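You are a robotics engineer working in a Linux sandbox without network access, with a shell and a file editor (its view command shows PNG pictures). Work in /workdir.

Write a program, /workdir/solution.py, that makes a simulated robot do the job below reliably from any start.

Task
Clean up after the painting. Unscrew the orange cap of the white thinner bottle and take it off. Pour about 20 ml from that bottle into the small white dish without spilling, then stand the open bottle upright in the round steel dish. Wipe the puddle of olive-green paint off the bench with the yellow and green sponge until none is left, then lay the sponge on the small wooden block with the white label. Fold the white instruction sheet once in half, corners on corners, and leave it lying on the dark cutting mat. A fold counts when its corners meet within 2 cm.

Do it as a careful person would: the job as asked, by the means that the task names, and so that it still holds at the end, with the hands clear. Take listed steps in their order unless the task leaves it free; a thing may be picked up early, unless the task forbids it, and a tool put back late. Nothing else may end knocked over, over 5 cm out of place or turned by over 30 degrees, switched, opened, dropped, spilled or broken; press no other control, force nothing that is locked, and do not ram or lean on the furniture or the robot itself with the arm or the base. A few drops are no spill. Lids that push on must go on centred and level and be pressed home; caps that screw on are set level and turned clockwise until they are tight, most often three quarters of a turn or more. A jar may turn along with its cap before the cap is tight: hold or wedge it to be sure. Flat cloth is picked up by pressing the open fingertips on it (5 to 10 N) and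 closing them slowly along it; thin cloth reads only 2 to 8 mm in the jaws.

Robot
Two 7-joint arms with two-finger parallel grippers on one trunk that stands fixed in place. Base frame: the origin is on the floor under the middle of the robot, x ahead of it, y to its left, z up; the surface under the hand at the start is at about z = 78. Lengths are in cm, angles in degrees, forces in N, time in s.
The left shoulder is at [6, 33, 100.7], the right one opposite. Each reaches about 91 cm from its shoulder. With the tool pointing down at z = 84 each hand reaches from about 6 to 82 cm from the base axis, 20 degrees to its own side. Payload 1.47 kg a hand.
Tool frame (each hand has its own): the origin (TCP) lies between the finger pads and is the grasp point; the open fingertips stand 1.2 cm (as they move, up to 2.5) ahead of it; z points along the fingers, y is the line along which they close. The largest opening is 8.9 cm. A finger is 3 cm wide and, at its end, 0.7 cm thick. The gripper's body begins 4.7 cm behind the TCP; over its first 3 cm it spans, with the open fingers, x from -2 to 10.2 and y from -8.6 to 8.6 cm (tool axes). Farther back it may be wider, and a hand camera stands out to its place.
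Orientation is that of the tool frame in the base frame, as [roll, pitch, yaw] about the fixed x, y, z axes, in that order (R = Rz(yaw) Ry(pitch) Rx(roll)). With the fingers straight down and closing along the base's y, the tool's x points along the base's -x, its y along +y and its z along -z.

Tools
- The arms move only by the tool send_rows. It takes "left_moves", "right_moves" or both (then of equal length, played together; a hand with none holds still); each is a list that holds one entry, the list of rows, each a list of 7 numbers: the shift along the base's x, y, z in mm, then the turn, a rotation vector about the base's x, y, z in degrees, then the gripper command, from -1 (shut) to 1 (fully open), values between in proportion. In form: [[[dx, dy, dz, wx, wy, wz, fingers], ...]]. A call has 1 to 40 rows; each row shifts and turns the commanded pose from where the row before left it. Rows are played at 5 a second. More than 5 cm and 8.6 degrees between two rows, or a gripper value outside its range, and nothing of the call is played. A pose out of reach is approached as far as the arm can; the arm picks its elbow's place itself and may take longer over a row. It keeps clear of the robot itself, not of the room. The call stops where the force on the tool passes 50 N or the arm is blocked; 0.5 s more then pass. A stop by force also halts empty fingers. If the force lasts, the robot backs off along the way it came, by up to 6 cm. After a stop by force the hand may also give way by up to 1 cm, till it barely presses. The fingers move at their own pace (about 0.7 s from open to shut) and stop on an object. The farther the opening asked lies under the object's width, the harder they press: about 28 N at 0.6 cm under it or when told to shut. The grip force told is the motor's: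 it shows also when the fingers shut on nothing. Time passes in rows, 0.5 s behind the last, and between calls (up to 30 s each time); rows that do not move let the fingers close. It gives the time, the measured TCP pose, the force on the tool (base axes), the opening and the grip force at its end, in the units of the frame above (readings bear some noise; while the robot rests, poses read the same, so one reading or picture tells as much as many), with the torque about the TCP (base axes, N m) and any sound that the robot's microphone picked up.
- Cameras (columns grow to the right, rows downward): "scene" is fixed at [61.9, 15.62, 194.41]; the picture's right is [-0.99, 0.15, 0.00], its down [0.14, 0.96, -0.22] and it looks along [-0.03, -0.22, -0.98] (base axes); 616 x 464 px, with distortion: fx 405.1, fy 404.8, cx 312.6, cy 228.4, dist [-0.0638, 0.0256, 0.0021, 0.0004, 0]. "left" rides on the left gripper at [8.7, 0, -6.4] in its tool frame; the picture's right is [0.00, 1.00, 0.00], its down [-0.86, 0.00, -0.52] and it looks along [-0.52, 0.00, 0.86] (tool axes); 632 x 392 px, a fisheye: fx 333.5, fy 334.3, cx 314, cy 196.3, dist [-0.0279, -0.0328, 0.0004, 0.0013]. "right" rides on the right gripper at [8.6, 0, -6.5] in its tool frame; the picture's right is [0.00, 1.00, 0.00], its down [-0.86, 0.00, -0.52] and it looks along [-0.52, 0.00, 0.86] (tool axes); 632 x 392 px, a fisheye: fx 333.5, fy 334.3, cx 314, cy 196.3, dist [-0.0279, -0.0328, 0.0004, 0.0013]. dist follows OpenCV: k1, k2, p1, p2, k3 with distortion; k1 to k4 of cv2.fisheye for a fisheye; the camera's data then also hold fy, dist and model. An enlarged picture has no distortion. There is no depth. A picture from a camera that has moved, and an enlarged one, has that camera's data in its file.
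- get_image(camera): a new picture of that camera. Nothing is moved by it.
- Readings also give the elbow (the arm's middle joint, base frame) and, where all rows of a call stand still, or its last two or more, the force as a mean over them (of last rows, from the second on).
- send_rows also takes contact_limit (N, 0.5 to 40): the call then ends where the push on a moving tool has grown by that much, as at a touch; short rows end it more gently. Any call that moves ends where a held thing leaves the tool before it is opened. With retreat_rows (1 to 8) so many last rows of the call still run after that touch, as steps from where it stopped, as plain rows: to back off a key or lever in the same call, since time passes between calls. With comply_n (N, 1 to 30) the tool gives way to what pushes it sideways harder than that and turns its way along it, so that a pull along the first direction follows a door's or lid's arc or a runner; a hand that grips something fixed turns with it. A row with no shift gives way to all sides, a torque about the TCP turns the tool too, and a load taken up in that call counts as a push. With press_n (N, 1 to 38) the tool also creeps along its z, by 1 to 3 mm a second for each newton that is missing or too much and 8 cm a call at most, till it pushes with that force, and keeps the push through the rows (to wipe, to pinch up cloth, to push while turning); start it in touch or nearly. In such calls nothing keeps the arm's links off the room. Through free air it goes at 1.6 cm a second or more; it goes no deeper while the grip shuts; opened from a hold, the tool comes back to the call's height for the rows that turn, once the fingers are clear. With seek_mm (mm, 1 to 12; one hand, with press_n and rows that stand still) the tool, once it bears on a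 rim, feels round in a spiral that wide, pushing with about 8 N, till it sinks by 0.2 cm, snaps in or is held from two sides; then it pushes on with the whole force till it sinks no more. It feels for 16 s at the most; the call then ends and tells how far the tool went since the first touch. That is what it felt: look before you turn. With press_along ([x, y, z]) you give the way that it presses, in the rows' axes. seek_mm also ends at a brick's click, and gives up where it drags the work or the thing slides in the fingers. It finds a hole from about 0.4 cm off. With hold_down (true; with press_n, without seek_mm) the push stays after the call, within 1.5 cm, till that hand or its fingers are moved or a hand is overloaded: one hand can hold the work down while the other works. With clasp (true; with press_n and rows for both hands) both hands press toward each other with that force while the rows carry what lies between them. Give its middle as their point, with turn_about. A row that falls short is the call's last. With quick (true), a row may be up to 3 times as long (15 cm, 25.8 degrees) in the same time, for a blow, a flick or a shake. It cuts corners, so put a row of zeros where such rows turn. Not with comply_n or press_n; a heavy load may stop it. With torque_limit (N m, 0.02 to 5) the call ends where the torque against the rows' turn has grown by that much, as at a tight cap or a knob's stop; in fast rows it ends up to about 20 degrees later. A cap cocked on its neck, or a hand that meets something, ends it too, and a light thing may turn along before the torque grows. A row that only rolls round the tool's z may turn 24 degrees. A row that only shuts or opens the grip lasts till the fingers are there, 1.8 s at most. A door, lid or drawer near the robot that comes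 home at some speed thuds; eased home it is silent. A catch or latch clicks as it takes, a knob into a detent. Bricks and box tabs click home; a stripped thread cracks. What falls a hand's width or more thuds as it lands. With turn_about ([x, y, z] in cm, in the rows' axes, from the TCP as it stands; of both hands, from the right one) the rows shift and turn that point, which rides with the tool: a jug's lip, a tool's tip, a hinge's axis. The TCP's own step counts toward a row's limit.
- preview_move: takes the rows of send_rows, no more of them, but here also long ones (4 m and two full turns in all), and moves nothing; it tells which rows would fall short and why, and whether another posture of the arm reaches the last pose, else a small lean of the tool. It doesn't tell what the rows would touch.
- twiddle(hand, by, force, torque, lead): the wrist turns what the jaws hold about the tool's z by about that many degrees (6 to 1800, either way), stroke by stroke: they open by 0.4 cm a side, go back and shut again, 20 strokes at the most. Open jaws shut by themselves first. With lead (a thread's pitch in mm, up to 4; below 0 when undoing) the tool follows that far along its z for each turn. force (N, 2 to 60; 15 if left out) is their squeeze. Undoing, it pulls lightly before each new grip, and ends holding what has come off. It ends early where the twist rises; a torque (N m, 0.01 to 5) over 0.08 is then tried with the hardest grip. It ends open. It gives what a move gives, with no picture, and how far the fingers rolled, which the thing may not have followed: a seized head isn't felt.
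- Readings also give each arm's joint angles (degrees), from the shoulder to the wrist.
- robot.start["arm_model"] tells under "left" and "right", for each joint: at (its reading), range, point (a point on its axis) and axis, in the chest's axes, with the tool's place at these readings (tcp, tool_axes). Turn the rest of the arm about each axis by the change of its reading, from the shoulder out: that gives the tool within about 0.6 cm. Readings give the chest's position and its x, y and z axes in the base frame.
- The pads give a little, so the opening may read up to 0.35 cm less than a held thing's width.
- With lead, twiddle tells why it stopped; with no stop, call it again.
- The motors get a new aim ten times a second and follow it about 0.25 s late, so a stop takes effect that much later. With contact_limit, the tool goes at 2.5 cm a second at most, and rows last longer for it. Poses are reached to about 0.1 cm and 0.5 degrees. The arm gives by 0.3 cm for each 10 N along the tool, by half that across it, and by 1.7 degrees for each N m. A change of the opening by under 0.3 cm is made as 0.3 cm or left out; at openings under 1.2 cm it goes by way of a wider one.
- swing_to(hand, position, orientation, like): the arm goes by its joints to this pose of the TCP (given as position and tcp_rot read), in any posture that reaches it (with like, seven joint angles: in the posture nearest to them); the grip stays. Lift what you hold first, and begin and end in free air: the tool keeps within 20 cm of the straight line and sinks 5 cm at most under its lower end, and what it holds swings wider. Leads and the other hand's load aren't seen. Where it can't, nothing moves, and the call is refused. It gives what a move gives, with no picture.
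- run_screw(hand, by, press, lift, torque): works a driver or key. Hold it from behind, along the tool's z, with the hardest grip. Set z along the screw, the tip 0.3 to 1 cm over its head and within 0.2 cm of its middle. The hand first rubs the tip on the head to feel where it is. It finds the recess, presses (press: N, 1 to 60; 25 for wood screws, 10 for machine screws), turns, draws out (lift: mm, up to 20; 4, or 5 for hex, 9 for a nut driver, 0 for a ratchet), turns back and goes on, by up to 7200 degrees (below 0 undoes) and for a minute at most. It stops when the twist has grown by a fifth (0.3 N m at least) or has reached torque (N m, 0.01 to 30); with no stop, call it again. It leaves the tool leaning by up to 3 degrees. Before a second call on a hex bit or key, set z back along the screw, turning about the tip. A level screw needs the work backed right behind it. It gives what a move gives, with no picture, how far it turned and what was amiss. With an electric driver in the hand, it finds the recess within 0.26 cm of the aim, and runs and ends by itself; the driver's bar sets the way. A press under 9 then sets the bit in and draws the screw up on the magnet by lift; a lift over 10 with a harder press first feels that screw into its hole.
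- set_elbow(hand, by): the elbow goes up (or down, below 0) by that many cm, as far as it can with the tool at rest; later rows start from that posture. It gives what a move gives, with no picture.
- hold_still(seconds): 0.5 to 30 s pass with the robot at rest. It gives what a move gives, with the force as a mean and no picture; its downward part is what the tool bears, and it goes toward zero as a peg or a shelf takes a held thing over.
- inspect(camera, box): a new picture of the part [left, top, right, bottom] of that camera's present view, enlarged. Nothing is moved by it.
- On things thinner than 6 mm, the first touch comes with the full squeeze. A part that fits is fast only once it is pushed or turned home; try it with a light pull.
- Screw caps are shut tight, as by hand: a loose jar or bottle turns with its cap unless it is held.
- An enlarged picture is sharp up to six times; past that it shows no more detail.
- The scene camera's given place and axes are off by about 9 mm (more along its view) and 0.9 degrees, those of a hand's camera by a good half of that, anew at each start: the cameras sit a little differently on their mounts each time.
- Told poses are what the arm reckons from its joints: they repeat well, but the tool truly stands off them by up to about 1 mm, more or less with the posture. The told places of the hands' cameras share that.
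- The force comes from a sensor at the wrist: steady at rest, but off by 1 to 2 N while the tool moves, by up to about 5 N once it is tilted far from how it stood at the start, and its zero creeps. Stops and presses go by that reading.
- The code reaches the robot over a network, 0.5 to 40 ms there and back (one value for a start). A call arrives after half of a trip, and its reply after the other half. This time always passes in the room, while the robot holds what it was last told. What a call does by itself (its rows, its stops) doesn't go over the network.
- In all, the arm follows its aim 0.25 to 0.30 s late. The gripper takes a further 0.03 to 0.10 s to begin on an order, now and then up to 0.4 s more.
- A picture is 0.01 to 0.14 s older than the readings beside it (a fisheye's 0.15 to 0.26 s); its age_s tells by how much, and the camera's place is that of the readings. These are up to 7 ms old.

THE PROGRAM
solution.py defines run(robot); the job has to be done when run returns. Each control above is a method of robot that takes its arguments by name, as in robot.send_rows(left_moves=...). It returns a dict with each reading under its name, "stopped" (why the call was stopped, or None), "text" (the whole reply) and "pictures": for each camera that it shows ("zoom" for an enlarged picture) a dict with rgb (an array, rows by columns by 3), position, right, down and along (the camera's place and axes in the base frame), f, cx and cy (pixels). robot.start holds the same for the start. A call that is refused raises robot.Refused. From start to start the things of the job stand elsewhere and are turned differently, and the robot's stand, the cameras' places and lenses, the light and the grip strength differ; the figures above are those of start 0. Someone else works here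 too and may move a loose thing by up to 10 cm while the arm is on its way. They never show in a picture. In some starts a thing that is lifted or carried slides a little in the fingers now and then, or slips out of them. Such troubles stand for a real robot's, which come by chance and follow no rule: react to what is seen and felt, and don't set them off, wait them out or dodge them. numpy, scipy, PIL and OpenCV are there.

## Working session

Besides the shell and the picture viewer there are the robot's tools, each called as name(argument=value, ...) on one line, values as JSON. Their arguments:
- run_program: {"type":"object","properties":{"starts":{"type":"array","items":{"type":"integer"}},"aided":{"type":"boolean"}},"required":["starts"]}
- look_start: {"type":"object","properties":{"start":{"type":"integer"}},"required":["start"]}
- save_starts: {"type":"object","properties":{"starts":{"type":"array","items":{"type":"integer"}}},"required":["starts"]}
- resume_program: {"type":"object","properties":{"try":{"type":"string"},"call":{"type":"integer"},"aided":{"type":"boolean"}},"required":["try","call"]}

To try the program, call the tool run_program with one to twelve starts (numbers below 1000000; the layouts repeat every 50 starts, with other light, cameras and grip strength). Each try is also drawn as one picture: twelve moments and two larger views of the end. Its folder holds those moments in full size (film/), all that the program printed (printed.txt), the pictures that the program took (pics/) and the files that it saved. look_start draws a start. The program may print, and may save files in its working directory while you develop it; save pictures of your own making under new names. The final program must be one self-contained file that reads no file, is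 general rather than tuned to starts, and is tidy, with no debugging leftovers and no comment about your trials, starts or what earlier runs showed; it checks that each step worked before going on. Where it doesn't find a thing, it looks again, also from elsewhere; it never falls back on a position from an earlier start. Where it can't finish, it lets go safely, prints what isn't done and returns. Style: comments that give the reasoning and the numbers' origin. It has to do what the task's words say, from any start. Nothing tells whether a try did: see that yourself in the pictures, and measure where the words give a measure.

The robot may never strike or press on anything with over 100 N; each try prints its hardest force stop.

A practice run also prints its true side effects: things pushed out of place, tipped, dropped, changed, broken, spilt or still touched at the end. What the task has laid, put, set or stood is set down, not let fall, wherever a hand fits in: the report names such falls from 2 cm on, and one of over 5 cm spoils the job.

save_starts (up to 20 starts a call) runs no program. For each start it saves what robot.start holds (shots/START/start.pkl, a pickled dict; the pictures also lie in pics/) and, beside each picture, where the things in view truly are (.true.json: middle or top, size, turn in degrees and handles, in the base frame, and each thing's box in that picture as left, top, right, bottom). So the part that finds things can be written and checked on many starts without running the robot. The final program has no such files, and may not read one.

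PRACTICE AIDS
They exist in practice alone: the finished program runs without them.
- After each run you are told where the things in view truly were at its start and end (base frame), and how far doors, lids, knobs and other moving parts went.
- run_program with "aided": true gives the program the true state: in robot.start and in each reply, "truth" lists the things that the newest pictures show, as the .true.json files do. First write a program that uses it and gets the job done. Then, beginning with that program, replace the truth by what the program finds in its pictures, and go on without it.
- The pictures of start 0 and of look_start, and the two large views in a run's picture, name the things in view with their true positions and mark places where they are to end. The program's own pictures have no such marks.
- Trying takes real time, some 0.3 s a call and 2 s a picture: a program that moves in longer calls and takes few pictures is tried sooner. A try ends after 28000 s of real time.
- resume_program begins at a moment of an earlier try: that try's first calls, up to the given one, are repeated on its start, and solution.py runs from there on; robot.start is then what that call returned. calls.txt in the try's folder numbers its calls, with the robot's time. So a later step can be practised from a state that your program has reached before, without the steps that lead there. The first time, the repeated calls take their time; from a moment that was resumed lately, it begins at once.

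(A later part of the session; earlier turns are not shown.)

run_program(starts=[12002,12005,12009,12012,12014,12023,12024,12029,12034,12036,12037,12039], aided=true)

```text
start 12002: the program ran to its end; ended at 622 s after 321 calls; force stops 0; side effects: none; picture: runs/056_start12002/film.png
truly, at the start (base frame, cm): thinner bottle middle [35.0, -14.1, 83.8], turned 107.0 degrees; white mixing dish middle [31.5, 2.5, 79.1], turned 33.0 degrees; dish top [53.1, 35.6, 79.4], turned 154.0 degrees; sponge middle [40.3, 26.0, 79.6]; wooden display base middle [34.3, -33.2, 78.9], turned -143.0 degrees; instruction sheet middle [70.7, 2.5, 78.3], its own corners [[55.2, 11.8, 78.0], [56.7, -8.9, 78.0], [86.1, -6.8, 78.3], [84.6, 13.9, 78.4]], 100% lying open; cutting mat top [80.3, 3.8, 78.3], turned -90.0 degrees; thinner cap middle [35.0, -14.1, 89.2], turned 107.0 degrees; timer dial middle [62.5, -33.5, 82.8], turned to 0.0 degrees (shut 0.0, open 355.0); black computer mouse middle [68.0, -21.9, 80.1], turned -87.0 degrees; left mouse button middle [70.3, -20.0, 81.0], turned to -0.0 degrees (shut 0.0, open 2.0); kitchen timer middle [62.5, -33.5, 79.7], turned -90.0 degrees; right mouse button middle [70.6, -23.5, 81.0], turned to -0.0 degrees (shut 0.0, open 2.0); steel parts dish middle [53.1, 35.6, 80.1], turned 154.0 degrees; blue sprue nippers middle [80.9, -18.1, 78.7], turned -90.0 degrees
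truly, at the end (base frame, cm): thinner bottle middle [52.9, 35.7, 85.2], turned -9.0 degrees; white mixing dish middle [31.5, 2.5, 79.1], turned 33.0 degrees; dish top [53.1, 35.6, 79.4], turned 154.0 degrees; sponge middle [34.3, -33.2, 81.3]; wooden display base middle [34.3, -33.2, 78.9], turned -143.0 degrees; instruction sheet middle [74.7, 0.4, 78.6], its own corners [[81.0, 11.4, 78.5], [82.6, -9.3, 78.4], [82.6, -9.5, 78.3], [81.2, 11.3, 78.3]], 52% lying open; cutting mat top [80.3, 3.8, 78.3], turned -90.0 degrees; thinner cap middle [39.7, 44.6, 78.7], turned 2.0 degrees; steel parts dish middle [53.1, 35.6, 80.1], turned 154.0 degrees; wooden stirrer middle [60.7, 60.5, 78.1], turned -88.0 degrees; timer dial middle [62.5, -33.5, 82.8], turned to 0.0 degrees (shut 0.0, open 355.0); tweezer leg middle [58.7, -65.9, 78.4], turned to -0.0 degrees (shut 0.0, open 6.0); steel tweezers middle [59.3, -66.7, 78.4], turned -90.0 degrees; pencil middle [65.0, -57.5, 78.4], turned -2.0 degrees; kitchen timer middle [62.5, -33.5, 79.7], turned -90.0 degrees; yellow paint brush middle [64.2, 59.0, 78.2], turned -96.0 degrees
truly, parts that move: timer dial turns from 0 (shut) to 355 (open) degrees: 0 at the start, 0 to 0 on the way, 0 at the end; left mouse button turns from 0 (shut) to 2 (open) degrees: -0 at the start, -0 to -0 on the way, -0 at the end; right mouse button turns from 0 (shut) to 2 (open) degrees: -0 at the start, -0 to -0 on the way, -0 at the end; scroll wheel turns from 0 (shut) to 360 (open) degrees: 0 at the start, 0 to 0 on the way, 0 at the end; tweezer leg turns from 0 (shut) to 6 (open) degrees: -0 at the start, -0 to -0 on the way, -0 at the end; nipper handle turns from 0 (shut) to 18 (open) degrees: -0 at the start, -0 to -0 on the way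, -0 at the end
The job is done. real 2310

start 12005: the program ran to its end; ended at 602 s after 319 calls; force stops 0; side effects: none; picture: runs/056_start12005/film.png
truly, at the start (base frame, cm): thinner bottle middle [27.8, -22.7, 83.8], turned 92.0 degrees; white mixing dish middle [36.0, -1.1, 79.1], turned 173.0 degrees; dish top [31.8, 30.0, 79.4], turned 130.0 degrees; sponge middle [39.1, 43.1, 79.6]; wooden display base middle [32.7, -37.3, 78.9], turned 39.0 degrees; instruction sheet middle [65.7, 7.5, 78.3], its own corners [[50.2, 16.8, 78.0], [51.7, -3.9, 78.0], [81.1, -1.8, 78.3], [79.6, 18.9, 78.4]], 100% lying open; cutting mat top [75.3, 8.8, 78.3], turned -90.0 degrees; thinner cap middle [27.8, -22.7, 89.2], turned 92.0 degrees; steel parts dish middle [31.8, 30.0, 80.1], turned 130.0 degrees; timer dial middle [57.5, -28.5, 82.8], turned to 0.0 degrees (shut 0.0, open 355.0); kitchen timer middle [57.5, -28.5, 79.7], turned -90.0 degrees; black computer mouse middle [63.0, -16.9, 80.1], turned -87.0 degrees; left mouse button middle [65.3, -15.0, 81.0], turned to -0.0 degrees (shut 0.0, open 2.0); narrow sprue middle [69.8, 30.7, 78.7], turned -90.0 degrees; right mouse button middle [65.6, -18.5, 81.0], turned to -0.0 degrees (shut 0.0, open 2.0)
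truly, at the end (base frame, cm): thinner bottle middle [31.8, 29.9, 85.2], turned -34.0 degrees; white mixing dish middle [36.0, -1.1, 79.1], turned 173.0 degrees; sponge middle [32.7, -37.5, 81.3]; wooden display base middle [32.7, -37.3, 78.9], turned 39.0 degrees; instruction sheet middle [72.1, 5.3, 78.7], its own corners [[78.3, 16.2, 78.6], [79.9, -4.5, 78.4], [80.1, -4.5, 78.3], [78.5, 16.3, 78.4]], 52% lying open; cutting mat top [75.3, 8.8, 78.3], turned -90.0 degrees; thinner cap middle [52.6, 46.0, 78.7], turned -11.0 degrees; steel parts dish middle [31.8, 30.0, 80.1], turned 130.0 degrees; tweezer leg middle [53.7, -60.9, 78.4], turned to -0.0 degrees (shut 0.0, open 6.0); steel tweezers middle [54.3, -61.7, 78.4], turned -90.0 degrees; pencil middle [60.0, -52.5, 78.4], turned -2.0 degrees; wooden stirrer middle [55.7, 65.5, 78.1], turned -88.0 degrees; timer dial middle [57.5, -28.5, 82.8], turned to 0.0 degrees (shut 0.0, open 355.0); lamp head middle [74.0, 51.8, 117.3], turned to 0.0 degrees (shut -25.0, open 45.0); yellow paint brush middle [59.2, 64.1, 78.2], turned -96.0 degrees; kitchen timer middle [57.5, -28.5, 79.7], turned -90.0 degrees
truly, parts that move: timer dial turns from 0 (shut) to 355 (open) degrees: 0 at the start, 0 to 0 on the way, 0 at the end; left mouse button turns from 0 (shut) to 2 (open) degrees: -0 at the start, -0 to -0 on the way, -0 at the end; right mouse button turns from 0 (shut) to 2 (open) degrees: -0 at the start, -0 to -0 on the way, -0 at the end; lamp head turns from -25 (shut) to 45 (open) degrees: 0 at the start, 0 to 0 on the way, 0 at the end; scroll wheel turns from 0 (shut) to 360 (open) degrees: 0 at the start, 0 to 0 on the way, 0 at the end; tweezer leg turns from 0 (shut) to 6 (open) degrees: -0 at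 the start, -0 to -0 on the way, -0 at the end; nipper handle turns from 0 (shut) to 18 (open) degrees: -0 at the start, -0 to -0 on the way, -0 at the end
The job is done. real 2194

start 12009: the program ran to its end; ended at 625 s after 333 calls; force stops 0; side effects: none; picture: runs/056_start12009/film.png
truly, at the start (base frame, cm): thinner bottle middle [46.7, -39.6, 83.8], turned -74.0 degrees; white mixing dish middle [47.3, -19.6, 79.1], turned 164.0 degrees; dish top [37.8, 14.2, 79.4], turned -175.0 degrees; sponge middle [25.4, 32.1, 79.6]; wooden display base middle [28.9, -46.2, 78.9], turned -73.0 degrees; instruction sheet middle [65.7, -2.5, 78.3], its own corners [[50.2, 6.8, 78.0], [51.7, -13.9, 78.0], [81.1, -11.8, 78.3], [79.6, 8.9, 78.4]], 100% lying open; cutting mat top [75.3, -1.2, 78.3], turned -90.0 degrees; thinner cap middle [46.7, -39.6, 89.2], turned -74.0 degrees; steel parts dish middle [37.8, 14.2, 80.1], turned -175.0 degrees; timer dial middle [57.5, -38.5, 82.8], turned to 0.0 degrees (shut 0.0, open 355.0); curved black tubing middle [65.0, 13.8, 78.4]; kitchen timer middle [57.5, -38.5, 79.7], turned -90.0 degrees; black computer mouse middle [63.0, -26.9, 80.1], turned -87.0 degrees; left mouse button middle [65.3, -25.0, 81.0], turned to -0.0 degrees (shut 0.0, open 2.0); right mouse button middle [65.6, -28.5, 81.0], turned to -0.0 degrees (shut 0.0, open 2.0)
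truly, at the end (base frame, cm): thinner bottle middle [37.5, 14.1, 85.2], turned -178.0 degrees; white mixing dish middle [47.3, -19.6, 79.1], turned 164.0 degrees; dish top [37.8, 14.2, 79.4], turned -175.0 degrees; sponge middle [28.8, -46.2, 81.3]; wooden display base middle [28.9, -46.2, 78.9], turned -73.0 degrees; instruction sheet middle [72.2, -4.5, 78.6], its own corners [[78.5, 6.4, 78.5], [80.1, -14.3, 78.4], [80.2, -14.4, 78.3], [78.7, 6.4, 78.3]], 52% lying open; cutting mat top [75.3, -1.2, 78.3], turned -90.0 degrees; thinner cap middle [39.4, 44.5, 78.7], turned -133.0 degrees; timer dial middle [57.5, -38.5, 82.8], turned to 0.0 degrees (shut 0.0, open 355.0); wooden stirrer middle [55.7, 55.5, 78.1], turned -88.0 degrees; kitchen timer middle [57.5, -38.5, 79.7], turned -90.0 degrees; yellow paint brush middle [59.2, 54.0, 78.2], turned -96.0 degrees; pencil middle [60.0, -62.5, 78.4], turned -2.0 degrees; tweezer leg middle [53.7, -70.9, 78.4], turned to -0.0 degrees (shut 0.0, open 6.0); steel tweezers middle [54.3, -71.7, 78.4], turned -90.0 degrees; blue paint brush middle [63.1, 56.5, 78.3], turned -85.0 degrees
truly, parts that move: timer dial turns from 0 (shut) to 355 (open) degrees: 0 at the start, 0 to 0 on the way, 0 at the end; left mouse button turns from 0 (shut) to 2 (open) degrees: -0 at the start, -0 to -0 on the way, -0 at the end; right mouse button turns from 0 (shut) to 2 (open) degrees: -0 at the start, -0 to -0 on the way, -0 at the end; scroll wheel turns from 0 (shut) to 360 (open) degrees: 0 at the start, 0 to 0 on the way, 0 at the end; tweezer leg turns from 0 (shut) to 6 (open) degrees: -0 at the start, -0 to -0 on the way, -0 at the end; nipper handle turns from 0 (shut) to 18 (open) degrees: -0 at the start, -0 to -0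 on the way, -0 at the end
The job is done. real 2255

start 12012: the program ran to its end; ended at 554 s after 298 calls; force stops 0; side effects: none; picture: runs/056_start12012/film.png
truly, at the start (base frame, cm): thinner bottle middle [46.4, -40.6, 83.8], turned 5.0 degrees; white mixing dish middle [33.2, 1.7, 79.1], turned 176.0 degrees; dish top [53.2, 31.1, 79.4], turned 102.0 degrees; sponge middle [37.4, 23.2, 79.6]; wooden display base middle [35.9, -17.9, 78.9], turned -64.0 degrees; instruction sheet middle [70.7, -2.5, 78.3], its own corners [[55.2, 6.8, 78.0], [56.7, -13.9, 78.0], [86.1, -11.8, 78.3], [84.6, 8.9, 78.4]], 100% lying open; cutting mat top [80.3, -1.2, 78.3], turned -90.0 degrees; thinner cap middle [46.4, -40.6, 89.2], turned 5.0 degrees; steel parts dish middle [53.2, 31.1, 80.1], turned 102.0 degrees; timer dial middle [62.5, -38.5, 82.8], turned to 0.0 degrees (shut 0.0, open 355.0); kitchen timer middle [62.5, -38.5, 79.7], turned -90.0 degrees; black computer mouse middle [68.0, -26.9, 80.1], turned -87.0 degrees; left mouse button middle [70.3, -25.0, 81.0], turned to -0.0 degrees (shut 0.0, open 2.0); right mouse button middle [70.6, -28.5, 81.0], turned to -0.0 degrees (shut 0.0, open 2.0)
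truly, at the end (base frame, cm): thinner bottle middle [52.8, 31.3, 85.2], turned -74.0 degrees; white mixing dish middle [33.2, 1.7, 79.1], turned 176.0 degrees; dish top [53.2, 31.1, 79.4], turned 102.0 degrees; sponge middle [36.1, -17.9, 81.3]; wooden display base middle [35.9, -17.9, 78.9], turned -64.0 degrees; instruction sheet middle [74.6, -4.4, 78.6], its own corners [[81.0, 6.4, 78.4], [82.5, -14.3, 79.0], [82.7, -14.1, 78.3], [80.9, 6.6, 78.3]], 52% lying open; cutting mat top [80.3, -1.2, 78.3], turned -90.0 degrees; thinner cap middle [39.8, 45.1, 78.7], turned -56.0 degrees; steel parts dish middle [53.2, 31.1, 80.1], turned 102.0 degrees; timer dial middle [62.5, -38.5, 82.8], turned to 0.0 degrees (shut 0.0, open 355.0); wooden stirrer middle [60.7, 55.5, 78.1], turned -88.0 degrees; kitchen timer middle [62.5, -38.5, 79.7], turned -90.0 degrees; yellow paint brush middle [64.2, 54.0, 78.2], turned -96.0 degrees; tweezer leg middle [58.7, -70.9, 78.4], turned to -0.0 degrees (shut 0.0, open 6.0); steel tweezers middle [59.3, -71.7, 78.4], turned -90.0 degrees; pencil middle [65.0, -62.5, 78.4], turned -2.0 degrees
truly, parts that move: timer dial turns from 0 (shut) to 355 (open) degrees: 0 at the start, 0 to 0 on the way, 0 at the end; left mouse button turns from 0 (shut) to 2 (open) degrees: -0 at the start, -0 to -0 on the way, -0 at the end; right mouse button turns from 0 (shut) to 2 (open) degrees: -0 at the start, -0 to -0 on the way, -0 at the end; lamp head turns from -25 (shut) to 45 (open) degrees: 0 at the start, 0 to 0 on the way, 0 at the end; scroll wheel turns from 0 (shut) to 360 (open) degrees: 0 at the start, 0 to 0 on the way, 0 at the end; tweezer leg turns from 0 (shut) to 6 (open) degrees: -0 at the start, -0 to -0 on the way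, -0 at the end; nipper handle turns from 0 (shut) to 18 (open) degrees: -0 at the start, -0 to -0 on the way, -0 at the end
The job is done. real 1990

start 12014: the program ran to its end; ended at 540 s after 294 calls; force stops 0; side effects: none; picture: runs/056_start12014/film.png
truly, at the start (base frame, cm): thinner bottle middle [35.9, -47.4, 83.8], turned -171.0 degrees; white mixing dish middle [31.5, -13.2, 79.1], turned -75.0 degrees; dish top [39.0, 38.8, 79.4], turned -84.0 degrees; sponge middle [48.9, 17.9, 79.6]; wooden display base middle [29.1, -32.0, 78.9], turned -141.0 degrees; instruction sheet middle [65.7, -2.5, 78.3], its own corners [[50.2, 6.8, 78.0], [51.7, -13.9, 78.0], [81.1, -11.8, 78.3], [79.6, 8.9, 78.4]], 100% lying open; cutting mat top [75.3, -1.2, 78.3], turned -90.0 degrees; thinner cap middle [35.9, -47.4, 89.2], turned -171.0 degrees; timer dial middle [57.5, -38.5, 82.8], turned to 0.0 degrees (shut 0.0, open 355.0); kitchen timer middle [57.5, -38.5, 79.7], turned -90.0 degrees; black computer mouse middle [63.0, -26.9, 80.1], turned -87.0 degrees; left mouse button middle [65.3, -25.0, 81.0], turned to -0.0 degrees (shut 0.0, open 2.0); right mouse button middle [65.6, -28.5, 81.0], turned to -0.0 degrees (shut 0.0, open 2.0)
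truly, at the end (base frame, cm): thinner bottle middle [38.7, 38.7, 85.2], turned 138.0 degrees; white mixing dish middle [31.5, -13.2, 79.1], turned -75.0 degrees; dish top [39.0, 38.8, 79.4], turned -84.0 degrees; sponge middle [29.3, -31.9, 81.3]; wooden display base middle [29.1, -32.0, 78.9], turned -141.0 degrees; instruction sheet middle [71.9, -4.5, 78.6], its own corners [[78.1, 6.4, 78.4], [79.7, -14.3, 78.4], [79.8, -14.4, 78.3], [78.5, 6.3, 78.3]], 52% lying open; cutting mat top [75.3, -1.2, 78.3], turned -90.0 degrees; steel parts dish middle [39.0, 38.8, 80.1], turned -84.0 degrees; thinner cap middle [50.1, 50.0, 78.7], turned 145.0 degrees; timer dial middle [57.5, -38.5, 82.8], turned to 0.0 degrees (shut 0.0, open 355.0); wooden stirrer middle [55.7, 55.5, 78.1], turned -88.0 degrees; kitchen timer middle [57.5, -38.5, 79.7], turned -90.0 degrees; yellow paint brush middle [59.2, 54.0, 78.2], turned -96.0 degrees; pencil middle [60.0, -62.5, 78.4], turned -2.0 degrees; tweezer leg middle [53.7, -70.9, 78.4], turned to -0.0 degrees (shut 0.0, open 6.0); steel tweezers middle [54.3, -71.7, 78.4], turned -90.0 degrees
truly, parts that move: timer dial turns from 0 (shut) to 355 (open) degrees: 0 at the start, 0 to 0 on the way, 0 at the end; left mouse button turns from 0 (shut) to 2 (open) degrees: -0 at the start, -0 to -0 on the way, -0 at the end; right mouse button turns from 0 (shut) to 2 (open) degrees: -0 at the start, -0 to -0 on the way, -0 at the end; lamp head turns from -25 (shut) to 45 (open) degrees: 0 at the start, 0 to 0 on the way, 0 at the end; scroll wheel turns from 0 (shut) to 360 (open) degrees: 0 at the start, 0 to 0 on the way, 0 at the end; tweezer leg turns from 0 (shut) to 6 (open) degrees: -0 at the start, -0 to -0 on the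 way, -0 at the end; nipper handle turns from 0 (shut) to 18 (open) degrees: -0 at the start, -0 to -0 on the way, -0 at the end
The job is done. real 1913

start 12023: the program ran to its end; ended at 496 s after 253 calls; force stops 0; side effects: none; picture: runs/056_start12023/film.png
truly, at the start (base frame, cm): thinner bottle middle [47.0, -38.7, 83.8], turned 4.0 degrees; white mixing dish middle [42.1, -4.1, 79.1], turned 78.0 degrees; dish top [48.2, 22.0, 79.4], turned 114.0 degrees; sponge middle [27.4, 36.1, 79.6]; wooden display base middle [29.0, -30.9, 78.9], turned 9.0 degrees; instruction sheet middle [65.7, 2.5, 78.3], its own corners [[50.2, 11.8, 78.0], [51.7, -8.9, 78.0], [81.1, -6.8, 78.3], [79.6, 13.9, 78.4]], 100% lying open; cutting mat top [75.3, 3.8, 78.3], turned -90.0 degrees; thinner cap middle [47.0, -38.7, 89.2], turned 4.0 degrees; timer dial middle [57.5, -33.5, 82.8], turned to 0.0 degrees (shut 0.0, open 355.0); steel parts dish middle [48.2, 22.0, 80.1], turned 114.0 degrees; kitchen timer middle [57.5, -33.5, 79.7], turned -90.0 degrees; black computer mouse middle [63.0, -21.9, 80.1], turned -87.0 degrees; right mouse button middle [65.6, -23.5, 81.0], turned to -0.0 degrees (shut 0.0, open 2.0); left mouse button middle [65.3, -20.0, 81.0], turned to -0.0 degrees (shut 0.0, open 2.0)
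truly, at the end (base frame, cm): thinner bottle middle [47.6, -53.5, 83.8], turned 71.0 degrees; white mixing dish middle [42.1, -4.1, 79.1], turned 78.0 degrees; dish top [48.2, 22.0, 79.4], turned 114.0 degrees; sponge middle [29.1, -31.1, 81.3]; wooden display base middle [29.0, -30.9, 78.9], turned 9.0 degrees; instruction sheet middle [73.7, 0.8, 78.5], its own corners [[80.2, 11.6, 78.4], [81.4, -9.2, 78.4], [81.6, -9.1, 78.3], [80.3, 11.7, 78.4]], 52% lying open; cutting mat top [75.3, 3.8, 78.3], turned -90.0 degrees; thinner cap middle [47.6, -53.5, 89.2], turned 71.0 degrees; timer dial middle [57.5, -33.5, 82.8], turned to 0.0 degrees (shut 0.0, open 355.0); wooden stirrer middle [55.7, 60.5, 78.1], turned -88.0 degrees; tweezer leg middle [53.7, -65.9, 78.4], turned to -0.0 degrees (shut 0.0, open 6.0); steel tweezers middle [54.3, -66.7, 78.4], turned -90.0 degrees; pencil middle [60.0, -57.5, 78.4], turned -2.0 degrees; yellow paint brush middle [59.2, 59.0, 78.2], turned -96.0 degrees; kitchen timer middle [57.5, -33.5, 79.7], turned -90.0 degrees; lamp head middle [74.0, 46.8, 117.3], turned to 0.0 degrees (shut -25.0, open 45.0)
truly, parts that move: timer dial turns from 0 (shut) to 355 (open) degrees: 0 at the start, 0 to 0 on the way, 0 at the end; right mouse button turns from 0 (shut) to 2 (open) degrees: -0 at the start, -0 to -0 on the way, -0 at the end; left mouse button turns from 0 (shut) to 2 (open) degrees: -0 at the start, -0 to -0 on the way, -0 at the end; lamp head turns from -25 (shut) to 45 (open) degrees: 0 at the start, 0 to 0 on the way, 0 at the end; scroll wheel turns from 0 (shut) to 360 (open) degrees: 0 at the start, 0 to 0 on the way, 0 at the end; tweezer leg turns from 0 (shut) to 6 (open) degrees: -0 at the start, -0 to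 -0 on the way, -0 at the end; nipper handle turns from 0 (shut) to 18 (open) degrees: -0 at the start, -0 to -0 on the way, -0 at the end
Not done: opening the bottle, pouring and standing it in the steel dish (the cap can't be set down) real 2119

start 12024: the program ran to its end; ended at 621 s after 320 calls; force stops 0; side effects: none; picture: runs/056_start12024/film.png
truly, at the start (base frame, cm): thinner bottle middle [40.1, -41.2, 83.8], turned -6.0 degrees; white mixing dish middle [45.4, -27.0, 79.1], turned 75.0 degrees; dish top [27.6, 33.2, 79.4], turned 86.0 degrees; sponge middle [42.8, 39.1, 79.6]; wooden display base middle [30.6, -39.9, 78.9], turned -2.0 degrees; instruction sheet middle [65.7, -2.5, 78.3], its own corners [[50.2, 6.8, 78.0], [51.7, -13.9, 78.0], [81.1, -11.8, 78.3], [79.6, 8.9, 78.4]], 100% lying open; cutting mat top [75.3, -1.2, 78.3], turned -90.0 degrees; thinner cap middle [40.1, -41.2, 89.2], turned -6.0 degrees; timer dial middle [57.5, -38.5, 82.8], turned to 0.0 degrees (shut 0.0, open 355.0); kitchen timer middle [57.5, -38.5, 79.7], turned -90.0 degrees; black computer mouse middle [63.0, -26.9, 80.1], turned -87.0 degrees; left mouse button middle [65.3, -25.0, 81.0], turned to -0.0 degrees (shut 0.0, open 2.0); right mouse button middle [65.6, -28.5, 81.0], turned to -0.0 degrees (shut 0.0, open 2.0); steel parts dish middle [27.6, 33.2, 80.1], turned 86.0 degrees
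truly, at the end (base frame, cm): thinner bottle middle [27.6, 33.2, 85.2], turned -81.0 degrees; white mixing dish middle [45.4, -27.0, 79.1], turned 75.0 degrees; dish top [27.6, 33.2, 79.4], turned 86.0 degrees; sponge middle [30.5, -39.8, 81.3]; wooden display base middle [30.6, -39.9, 78.9], turned -2.0 degrees; instruction sheet middle [72.0, -4.6, 78.7], its own corners [[78.0, 6.4, 78.6], [80.0, -14.3, 78.4], [80.2, -14.2, 78.3], [78.1, 6.5, 78.4]], 52% lying open; cutting mat top [75.3, -1.2, 78.3], turned -90.0 degrees; thinner cap middle [34.0, 49.4, 78.7], turned -49.0 degrees; steel parts dish middle [27.6, 33.2, 80.1], turned 86.0 degrees; timer dial middle [57.5, -38.5, 82.8], turned to 0.0 degrees (shut 0.0, open 355.0); wooden stirrer middle [55.7, 55.5, 78.1], turned -88.0 degrees; kitchen timer middle [57.5, -38.5, 79.7], turned -90.0 degrees; yellow paint brush middle [59.2, 54.0, 78.2], turned -96.0 degrees; pencil middle [60.0, -62.5, 78.4], turned -2.0 degrees; tweezer leg middle [53.7, -70.9, 78.4], turned to -0.0 degrees (shut 0.0, open 6.0); steel tweezers middle [54.3, -71.7, 78.4], turned -90.0 degrees
truly, parts that move: timer dial turns from 0 (shut) to 355 (open) degrees: 0 at the start, 0 to 0 on the way, 0 at the end; left mouse button turns from 0 (shut) to 2 (open) degrees: -0 at the start, -0 to -0 on the way, -0 at the end; right mouse button turns from 0 (shut) to 2 (open) degrees: -0 at the start, -0 to -0 on the way, -0 at the end; lamp head turns from -25 (shut) to 45 (open) degrees: 0 at the start, 0 to 0 on the way, 0 at the end; scroll wheel turns from 0 (shut) to 360 (open) degrees: 0 at the start, 0 to 0 on the way, 0 at the end; tweezer leg turns from 0 (shut) to 6 (open) degrees: -0 at the start, -0 to -0 on the way,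 -0 at the end; nipper handle turns from 0 (shut) to 18 (open) degrees: -0 at the start, -0 to -0 on the way, -0 at the end
The job is done. real 2272

start 12029: the program ran to its end; ended at 619 s after 317 calls; force stops 0; side effects: none; picture: runs/056_start12029/film.png
truly, at the start (base frame, cm): thinner bottle middle [42.8, -22.9, 83.8], turned 46.0 degrees; white mixing dish middle [32.1, -8.2, 79.1], turned -122.0 degrees; dish top [47.4, 38.4, 79.4], turned -21.0 degrees; sponge middle [32.9, 33.3, 79.6]; wooden display base middle [39.7, -35.3, 78.9], turned -81.0 degrees; instruction sheet middle [65.7, 2.5, 78.3], its own corners [[50.2, 11.8, 78.0], [51.7, -8.9, 78.0], [81.1, -6.8, 78.3], [79.6, 13.9, 78.4]], 100% lying open; cutting mat top [75.3, 3.8, 78.3], turned -90.0 degrees; thinner cap middle [42.8, -22.9, 89.2], turned 47.0 degrees; timer dial middle [57.5, -33.5, 82.8], turned to 0.0 degrees (shut 0.0, open 355.0); steel parts dish middle [47.4, 38.4, 80.1], turned -21.0 degrees; kitchen timer middle [57.5, -33.5, 79.7], turned -90.0 degrees; black computer mouse middle [63.0, -21.9, 80.1], turned -87.0 degrees; left mouse button middle [65.3, -20.0, 81.0], turned to -0.0 degrees (shut 0.0, open 2.0); right mouse button middle [65.6, -23.5, 81.0], turned to -0.0 degrees (shut 0.0, open 2.0)
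truly, at the end (base frame, cm): thinner bottle middle [46.9, 38.5, 85.2], turned -66.0 degrees; white mixing dish middle [32.1, -8.2, 79.1], turned -122.0 degrees; dish top [47.4, 38.4, 79.4], turned -21.0 degrees; sponge middle [39.7, -35.3, 81.3]; wooden display base middle [39.7, -35.3, 78.9], turned -81.0 degrees; instruction sheet middle [71.9, 0.5, 78.6], its own corners [[78.3, 11.4, 78.4], [79.7, -9.3, 78.4], [79.7, -9.4, 78.3], [78.5, 11.3, 78.3]], 52% lying open; cutting mat top [75.3, 3.8, 78.3], turned -90.0 degrees; thinner cap middle [38.1, 50.0, 78.7], turned -46.0 degrees; steel parts dish middle [47.4, 38.4, 80.1], turned -21.0 degrees; timer dial middle [57.5, -33.5, 82.8], turned to 0.0 degrees (shut 0.0, open 355.0); wooden stirrer middle [55.7, 60.5, 78.1], turned -88.0 degrees; tweezer leg middle [53.7, -65.9, 78.4], turned to -0.0 degrees (shut 0.0, open 6.0); steel tweezers middle [54.3, -66.7, 78.4], turned -90.0 degrees; pencil middle [60.0, -57.5, 78.4], turned -2.0 degrees; yellow paint brush middle [59.2, 59.1, 78.2], turned -96.0 degrees; kitchen timer middle [57.5, -33.5, 79.7], turned -90.0 degrees
truly, parts that move: timer dial turns from 0 (shut) to 355 (open) degrees: 0 at the start, 0 to 0 on the way, 0 at the end; left mouse button turns from 0 (shut) to 2 (open) degrees: -0 at the start, -0 to -0 on the way, -0 at the end; right mouse button turns from 0 (shut) to 2 (open) degrees: -0 at the start, -0 to -0 on the way, -0 at the end; lamp head turns from -25 (shut) to 45 (open) degrees: 0 at the start, 0 to 0 on the way, 0 at the end; scroll wheel turns from 0 (shut) to 360 (open) degrees: 0 at the start, 0 to 0 on the way, 0 at the end; tweezer leg turns from 0 (shut) to 6 (open) degrees: -0 at the start, -0 to -0 on the way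, -0 at the end; nipper handle turns from 0 (shut) to 18 (open) degrees: -0 at the start, -0 to -0 on the way, -0 at the end
The job is done. real 2407

start 12034: the program ran to its end; ended at 565 s after 310 calls; force stops 0; side effects: none; picture: runs/056_start12034/film.png
truly, at the start (base frame, cm): thinner bottle middle [35.6, -38.9, 83.8], turned -121.0 degrees; white mixing dish middle [40.0, -9.9, 79.1], turned -90.0 degrees; dish top [43.6, 32.2, 79.4], turned -89.0 degrees; sponge middle [23.7, 20.2, 79.6]; wooden display base middle [24.3, -7.0, 78.9], turned 89.0 degrees; instruction sheet middle [60.7, 2.5, 78.3], its own corners [[45.2, 11.8, 78.0], [46.7, -8.9, 78.0], [76.1, -6.8, 78.3], [74.6, 13.9, 78.4]], 100% lying open; cutting mat top [70.3, 3.8, 78.3], turned -90.0 degrees; thinner cap middle [35.6, -38.9, 89.2], turned -121.0 degrees; timer dial middle [52.5, -33.5, 82.8], turned to 0.0 degrees (shut 0.0, open 355.0); kitchen timer middle [52.5, -33.5, 79.7], turned -90.0 degrees; black computer mouse middle [58.0, -21.9, 80.1], turned -87.0 degrees; right mouse button middle [60.6, -23.5, 81.0], turned to -0.0 degrees (shut 0.0, open 2.0); left mouse button middle [60.3, -20.0, 81.0], turned to -0.0 degrees (shut 0.0, open 2.0); steel parts dish middle [43.6, 32.2, 80.1], turned -89.0 degrees; narrow sprue middle [64.8, 25.7, 78.7], turned -90.0 degrees; blue sprue nippers middle [70.9, -18.1, 78.7], turned -90.0 degrees
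truly, at the end (base frame, cm): thinner bottle middle [43.1, 32.2, 85.2], turned 171.0 degrees; white mixing dish middle [40.0, -9.9, 79.1], turned -90.0 degrees; dish top [43.6, 32.2, 79.4], turned -89.0 degrees; sponge middle [24.0, -7.3, 81.3]; wooden display base middle [24.4, -7.2, 78.9], turned 88.0 degrees; instruction sheet middle [66.9, 0.4, 78.5], its own corners [[73.2, 11.3, 78.4], [74.8, -9.4, 78.4], [74.9, -9.4, 78.3], [73.3, 11.3, 78.4]], 52% lying open; cutting mat top [70.3, 3.8, 78.3], turned -90.0 degrees; thinner cap middle [38.2, 46.9, 78.7], turned -166.0 degrees; steel parts dish middle [43.6, 32.2, 80.1], turned -89.0 degrees; timer dial middle [52.5, -33.5, 82.8], turned to 0.0 degrees (shut 0.0, open 355.0); wooden stirrer middle [50.7, 60.5, 78.1], turned -88.0 degrees; lamp head middle [69.0, 46.8, 117.3], turned to 0.0 degrees (shut -25.0, open 45.0); tweezer leg middle [48.7, -65.9, 78.4], turned to -0.0 degrees (shut 0.0, open 6.0); pencil middle [55.0, -57.5, 78.4], turned -2.0 degrees; steel tweezers middle [49.3, -66.7, 78.4], turned -90.0 degrees; yellow paint brush middle [54.2, 59.0, 78.2], turned -96.0 degrees
truly, parts that move: timer dial turns from 0 (shut) to 355 (open) degrees: 0 at the start, 0 to 0 on the way, 0 at the end; right mouse button turns from 0 (shut) to 2 (open) degrees: -0 at the start, -0 to -0 on the way, -0 at the end; left mouse button turns from 0 (shut) to 2 (open) degrees: -0 at the start, -0 to -0 on the way, -0 at the end; lamp head turns from -25 (shut) to 45 (open) degrees: 0 at the start, 0 to 0 on the way, 0 at the end; scroll wheel turns from 0 (shut) to 360 (open) degrees: 0 at the start, 0 to 0 on the way, 0 at the end; tweezer leg turns from 0 (shut) to 6 (open) degrees: -0 at the start, -0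 to -0 on the way, -0 at the end; nipper handle turns from 0 (shut) to 18 (open) degrees: -0 at the start, -0 to -0 on the way, -0 at the end
The job is done. real 2166

start 12036: the program ran to its end; ended at 624 s after 326 calls; force stops 0; side effects: none; picture: runs/056_start12036/film.png
truly, at the start (base frame, cm): thinner bottle middle [46.7, 3.1, 83.8], turned 52.0 degrees; white mixing dish middle [26.5, -25.4, 79.1], turned 135.0 degrees; dish top [39.3, 23.8, 79.4], turned 3.0 degrees; sponge middle [38.3, 41.2, 79.6]; wooden display base middle [41.5, -18.3, 78.9], turned 120.0 degrees; instruction sheet middle [65.7, 7.5, 78.3], its own corners [[50.2, 16.8, 78.0], [51.7, -3.9, 78.0], [81.1, -1.8, 78.3], [79.7, 18.9, 78.4]], 100% lying open; cutting mat top [75.3, 8.8, 78.3], turned -90.0 degrees; steel parts dish middle [39.3, 23.8, 80.1], turned 3.0 degrees; thinner cap middle [46.7, 3.1, 89.2], turned 52.0 degrees; timer dial middle [57.5, -28.5, 82.8], turned to 0.0 degrees (shut 0.0, open 355.0); kitchen timer middle [57.5, -28.5, 79.7], turned -90.0 degrees; black computer mouse middle [63.0, -16.9, 80.1], turned -87.0 degrees; left mouse button middle [65.3, -15.0, 81.0], turned to -0.0 degrees (shut 0.0, open 2.0); right mouse button middle [65.6, -18.5, 81.0], turned to -0.0 degrees (shut 0.0, open 2.0); narrow sprue middle [69.8, 30.7, 78.7], turned -90.0 degrees; lamp head middle [74.0, 51.8, 117.3], turned to 0.0 degrees (shut -25.0, open 45.0)
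truly, at the end (base frame, cm): thinner bottle middle [38.9, 24.1, 85.2], turned -84.0 degrees; white mixing dish middle [26.5, -25.4, 79.1], turned 135.0 degrees; dish top [39.3, 23.8, 79.4], turned 3.0 degrees; sponge middle [41.3, -18.5, 81.3]; wooden display base middle [41.5, -18.3, 78.9], turned 120.0 degrees; instruction sheet middle [71.9, 5.5, 78.7], its own corners [[78.0, 16.5, 78.6], [79.9, -4.2, 78.4], [80.0, -4.3, 78.3], [78.2, 16.5, 78.4]], 52% lying open; cutting mat top [75.3, 8.8, 78.3], turned -90.0 degrees; thinner cap middle [46.7, 53.7, 78.7], turned -37.0 degrees; tweezer leg middle [53.7, -60.9, 78.4], turned to -0.0 degrees (shut 0.0, open 6.0); steel tweezers middle [54.3, -61.7, 78.4], turned -90.0 degrees; steel parts dish middle [39.3, 23.8, 80.1], turned 3.0 degrees; pencil middle [60.0, -52.5, 78.4], turned -2.0 degrees; wooden stirrer middle [55.7, 65.5, 78.1], turned -88.0 degrees; timer dial middle [57.5, -28.5, 82.8], turned to 0.0 degrees (shut 0.0, open 355.0); lamp head middle [74.0, 51.8, 117.3], turned to 0.0 degrees (shut -25.0, open 45.0); yellow paint brush middle [59.2, 64.0, 78.2], turned -96.0 degrees
truly, parts that move: timer dial turns from 0 (shut) to 355 (open) degrees: 0 at the start, 0 to 0 on the way, 0 at the end; left mouse button turns from 0 (shut) to 2 (open) degrees: -0 at the start, -0 to -0 on the way, -0 at the end; right mouse button turns from 0 (shut) to 2 (open) degrees: -0 at the start, -0 to -0 on the way, -0 at the end; lamp head turns from -25 (shut) to 45 (open) degrees: 0 at the start, 0 to 0 on the way, 0 at the end; scroll wheel turns from 0 (shut) to 360 (open) degrees: 0 at the start, 0 to 0 on the way, 0 at the end; tweezer leg turns from 0 (shut) to 6 (open) degrees: -0 at the start, -0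 to -0 on the way, -0 at the end; nipper handle turns from 0 (shut) to 18 (open) degrees: -0 at the start, -0 to -0 on the way, -0 at the end
The job is done. real 2462

start 12037: the program ran to its end; ended at 446 s after 238 calls; force stops 0; side effects: none; picture: runs/056_start12037/film.png
truly, at the start (base frame, cm): thinner bottle middle [47.8, -27.9, 83.8], turned 53.0 degrees; white mixing dish middle [28.9, -4.2, 79.1], turned -168.0 degrees; dish top [28.1, 36.7, 79.4], turned -112.0 degrees; sponge middle [47.8, 36.7, 79.6]; wooden display base middle [34.4, -28.1, 78.9], turned -153.0 degrees; instruction sheet middle [65.7, 2.5, 78.3], its own corners [[50.2, 11.8, 78.0], [51.7, -8.9, 78.0], [81.1, -6.8, 78.3], [79.6, 13.9, 78.4]], 100% lying open; cutting mat top [75.3, 3.8, 78.3], turned -90.0 degrees; thinner cap middle [47.8, -27.9, 89.2], turned 53.0 degrees; timer dial middle [57.5, -33.5, 82.8], turned to 0.0 degrees (shut 0.0, open 355.0); steel parts dish middle [28.1, 36.7, 80.1], turned -112.0 degrees; kitchen timer middle [57.5, -33.5, 79.7], turned -90.0 degrees; black computer mouse middle [63.0, -21.9, 80.1], turned -87.0 degrees; left mouse button middle [65.3, -20.0, 81.0], turned to -0.0 degrees (shut 0.0, open 2.0)
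truly, at the end (base frame, cm): thinner bottle middle [47.6, -51.6, 83.8], turned 82.0 degrees; white mixing dish middle [28.9, -4.2, 79.1], turned -168.0 degrees; dish top [28.1, 36.7, 79.4], turned -112.0 degrees; sponge middle [34.5, -28.0, 81.3]; wooden display base middle [34.4, -28.1, 78.9], turned -153.0 degrees; instruction sheet middle [72.2, 0.9, 78.5], its own corners [[78.1, 12.0, 78.4], [80.4, -8.7, 78.4], [80.4, -8.7, 78.3], [78.3, 11.9, 78.4]], 51% lying open; cutting mat top [75.3, 3.8, 78.3], turned -90.0 degrees; thinner cap middle [47.6, -51.6, 89.2], turned 82.0 degrees; steel parts dish middle [28.1, 36.7, 80.1], turned -112.0 degrees; timer dial middle [57.5, -33.5, 82.8], turned to 0.0 degrees (shut 0.0, open 355.0); wooden stirrer middle [55.7, 60.5, 78.1], turned -88.0 degrees; tweezer leg middle [53.7, -65.9, 78.4], turned to -0.0 degrees (shut 0.0, open 6.0); steel tweezers middle [54.3, -66.7, 78.4], turned -90.0 degrees; pencil middle [60.0, -57.5, 78.4], turned -2.0 degrees; kitchen timer middle [57.5, -33.5, 79.7], turned -90.0 degrees; yellow paint brush middle [59.2, 59.0, 78.2], turned -96.0 degrees
truly, parts that move: timer dial turns from 0 (shut) to 355 (open) degrees: 0 at the start, 0 to 0 on the way, 0 at the end; left mouse button turns from 0 (shut) to 2 (open) degrees: -0 at the start, -0 to -0 on the way, -0 at the end; lamp head turns from -25 (shut) to 45 (open) degrees: 0 at the start, 0 to 0 on the way, 0 at the end; right mouse button turns from 0 (shut) to 2 (open) degrees: -0 at the start, -0 to -0 on the way, -0 at the end; scroll wheel turns from 0 (shut) to 360 (open) degrees: 0 at the start, 0 to 0 on the way, 0 at the end; tweezer leg turns from 0 (shut) to 6 (open) degrees: -0 at the start, -0 to -0 on the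 way, -0 at the end; nipper handle turns from 0 (shut) to 18 (open) degrees: -0 at the start, -0 to -0 on the way, -0 at the end
Not done: opening the bottle, pouring and standing it in the steel dish (the cap can't be set down) real 1955

start 12039: the program ran to its end; ended at 593 s after 317 calls; force stops 0; side effects: none; picture: runs/056_start12039/film.png
truly, at the start (base frame, cm): thinner bottle middle [42.6, -30.7, 83.8], turned -123.0 degrees; white mixing dish middle [30.8, -7.9, 79.1], turned -96.0 degrees; dish top [43.3, 39.7, 79.4], turned -40.0 degrees; sponge middle [28.8, 27.6, 79.6]; wooden display base middle [27.1, -37.1, 78.9], turned -78.0 degrees; instruction sheet middle [60.7, 2.5, 78.3], its own corners [[45.2, 11.8, 78.0], [46.7, -8.9, 78.0], [76.1, -6.8, 78.3], [74.6, 13.9, 78.4]], 100% lying open; cutting mat top [70.3, 3.8, 78.3], turned -90.0 degrees; thinner cap middle [42.6, -30.7, 89.2], turned -123.0 degrees; timer dial middle [52.5, -33.5, 82.8], turned to 0.0 degrees (shut 0.0, open 355.0); kitchen timer middle [52.5, -33.5, 79.7], turned -90.0 degrees; black computer mouse middle [58.0, -21.9, 80.1], turned -87.0 degrees; right mouse button middle [60.6, -23.5, 81.0], turned to -0.0 degrees (shut 0.0, open 2.0); left mouse button middle [60.3, -20.0, 81.0], turned to -0.0 degrees (shut 0.0, open 2.0); curved black tubing middle [60.0, 18.8, 78.4]
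truly, at the end (base frame, cm): thinner bottle middle [43.1, 39.8, 85.2], turned 159.0 degrees; white mixing dish middle [30.8, -7.9, 79.1], turned -96.0 degrees; dish top [43.3, 39.7, 79.4], turned -40.0 degrees; sponge middle [27.3, -37.1, 81.3]; wooden display base middle [27.1, -37.1, 78.9], turned -78.0 degrees; instruction sheet middle [67.9, 0.3, 78.6], its own corners [[74.3, 11.1, 78.5], [75.7, -9.6, 78.4], [75.8, -9.5, 78.3], [74.4, 11.2, 78.4]], 52% lying open; cutting mat top [70.3, 3.8, 78.3], turned -90.0 degrees; thinner cap middle [32.7, 51.6, 78.7], turned 177.0 degrees; steel parts dish middle [43.3, 39.7, 80.1], turned -40.0 degrees; timer dial middle [52.5, -33.5, 82.8], turned to 0.0 degrees (shut 0.0, open 355.0); wooden stirrer middle [50.7, 60.5, 78.1], turned -88.0 degrees; lamp head middle [69.0, 46.8, 117.3], turned to 0.0 degrees (shut -25.0, open 45.0); tweezer leg middle [48.7, -65.9, 78.4], turned to -0.0 degrees (shut 0.0, open 6.0); pencil middle [55.0, -57.5, 78.4], turned -2.0 degrees; steel tweezers middle [49.3, -66.7, 78.4], turned -90.0 degrees; yellow paint brush middle [54.2, 59.0, 78.2], turned -96.0 degrees
truly, parts that move: timer dial turns from 0 (shut) to 355 (open) degrees: 0 at the start, 0 to 0 on the way, 0 at the end; right mouse button turns from 0 (shut) to 2 (open) degrees: -0 at the start, -0 to -0 on the way, -0 at the end; left mouse button turns from 0 (shut) to 2 (open) degrees: -0 at the start, -0 to -0 on the way, -0 at the end; lamp head turns from -25 (shut) to 45 (open) degrees: 0 at the start, 0 to 0 on the way, 0 at the end; scroll wheel turns from 0 (shut) to 360 (open) degrees: 0 at the start, 0 to 0 on the way, 0 at the end; tweezer leg turns from 0 (shut) to 6 (open) degrees: -0 at the start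, -0 to -0 on the way, -0 at the end; nipper handle turns from 0 (shut) to 18 (open) degrees: -0 at the start, -0 to -0 on the way, -0 at the end
Not done: laying the sponge on the block (the sponge doesn't lie on the block) real 2237
```

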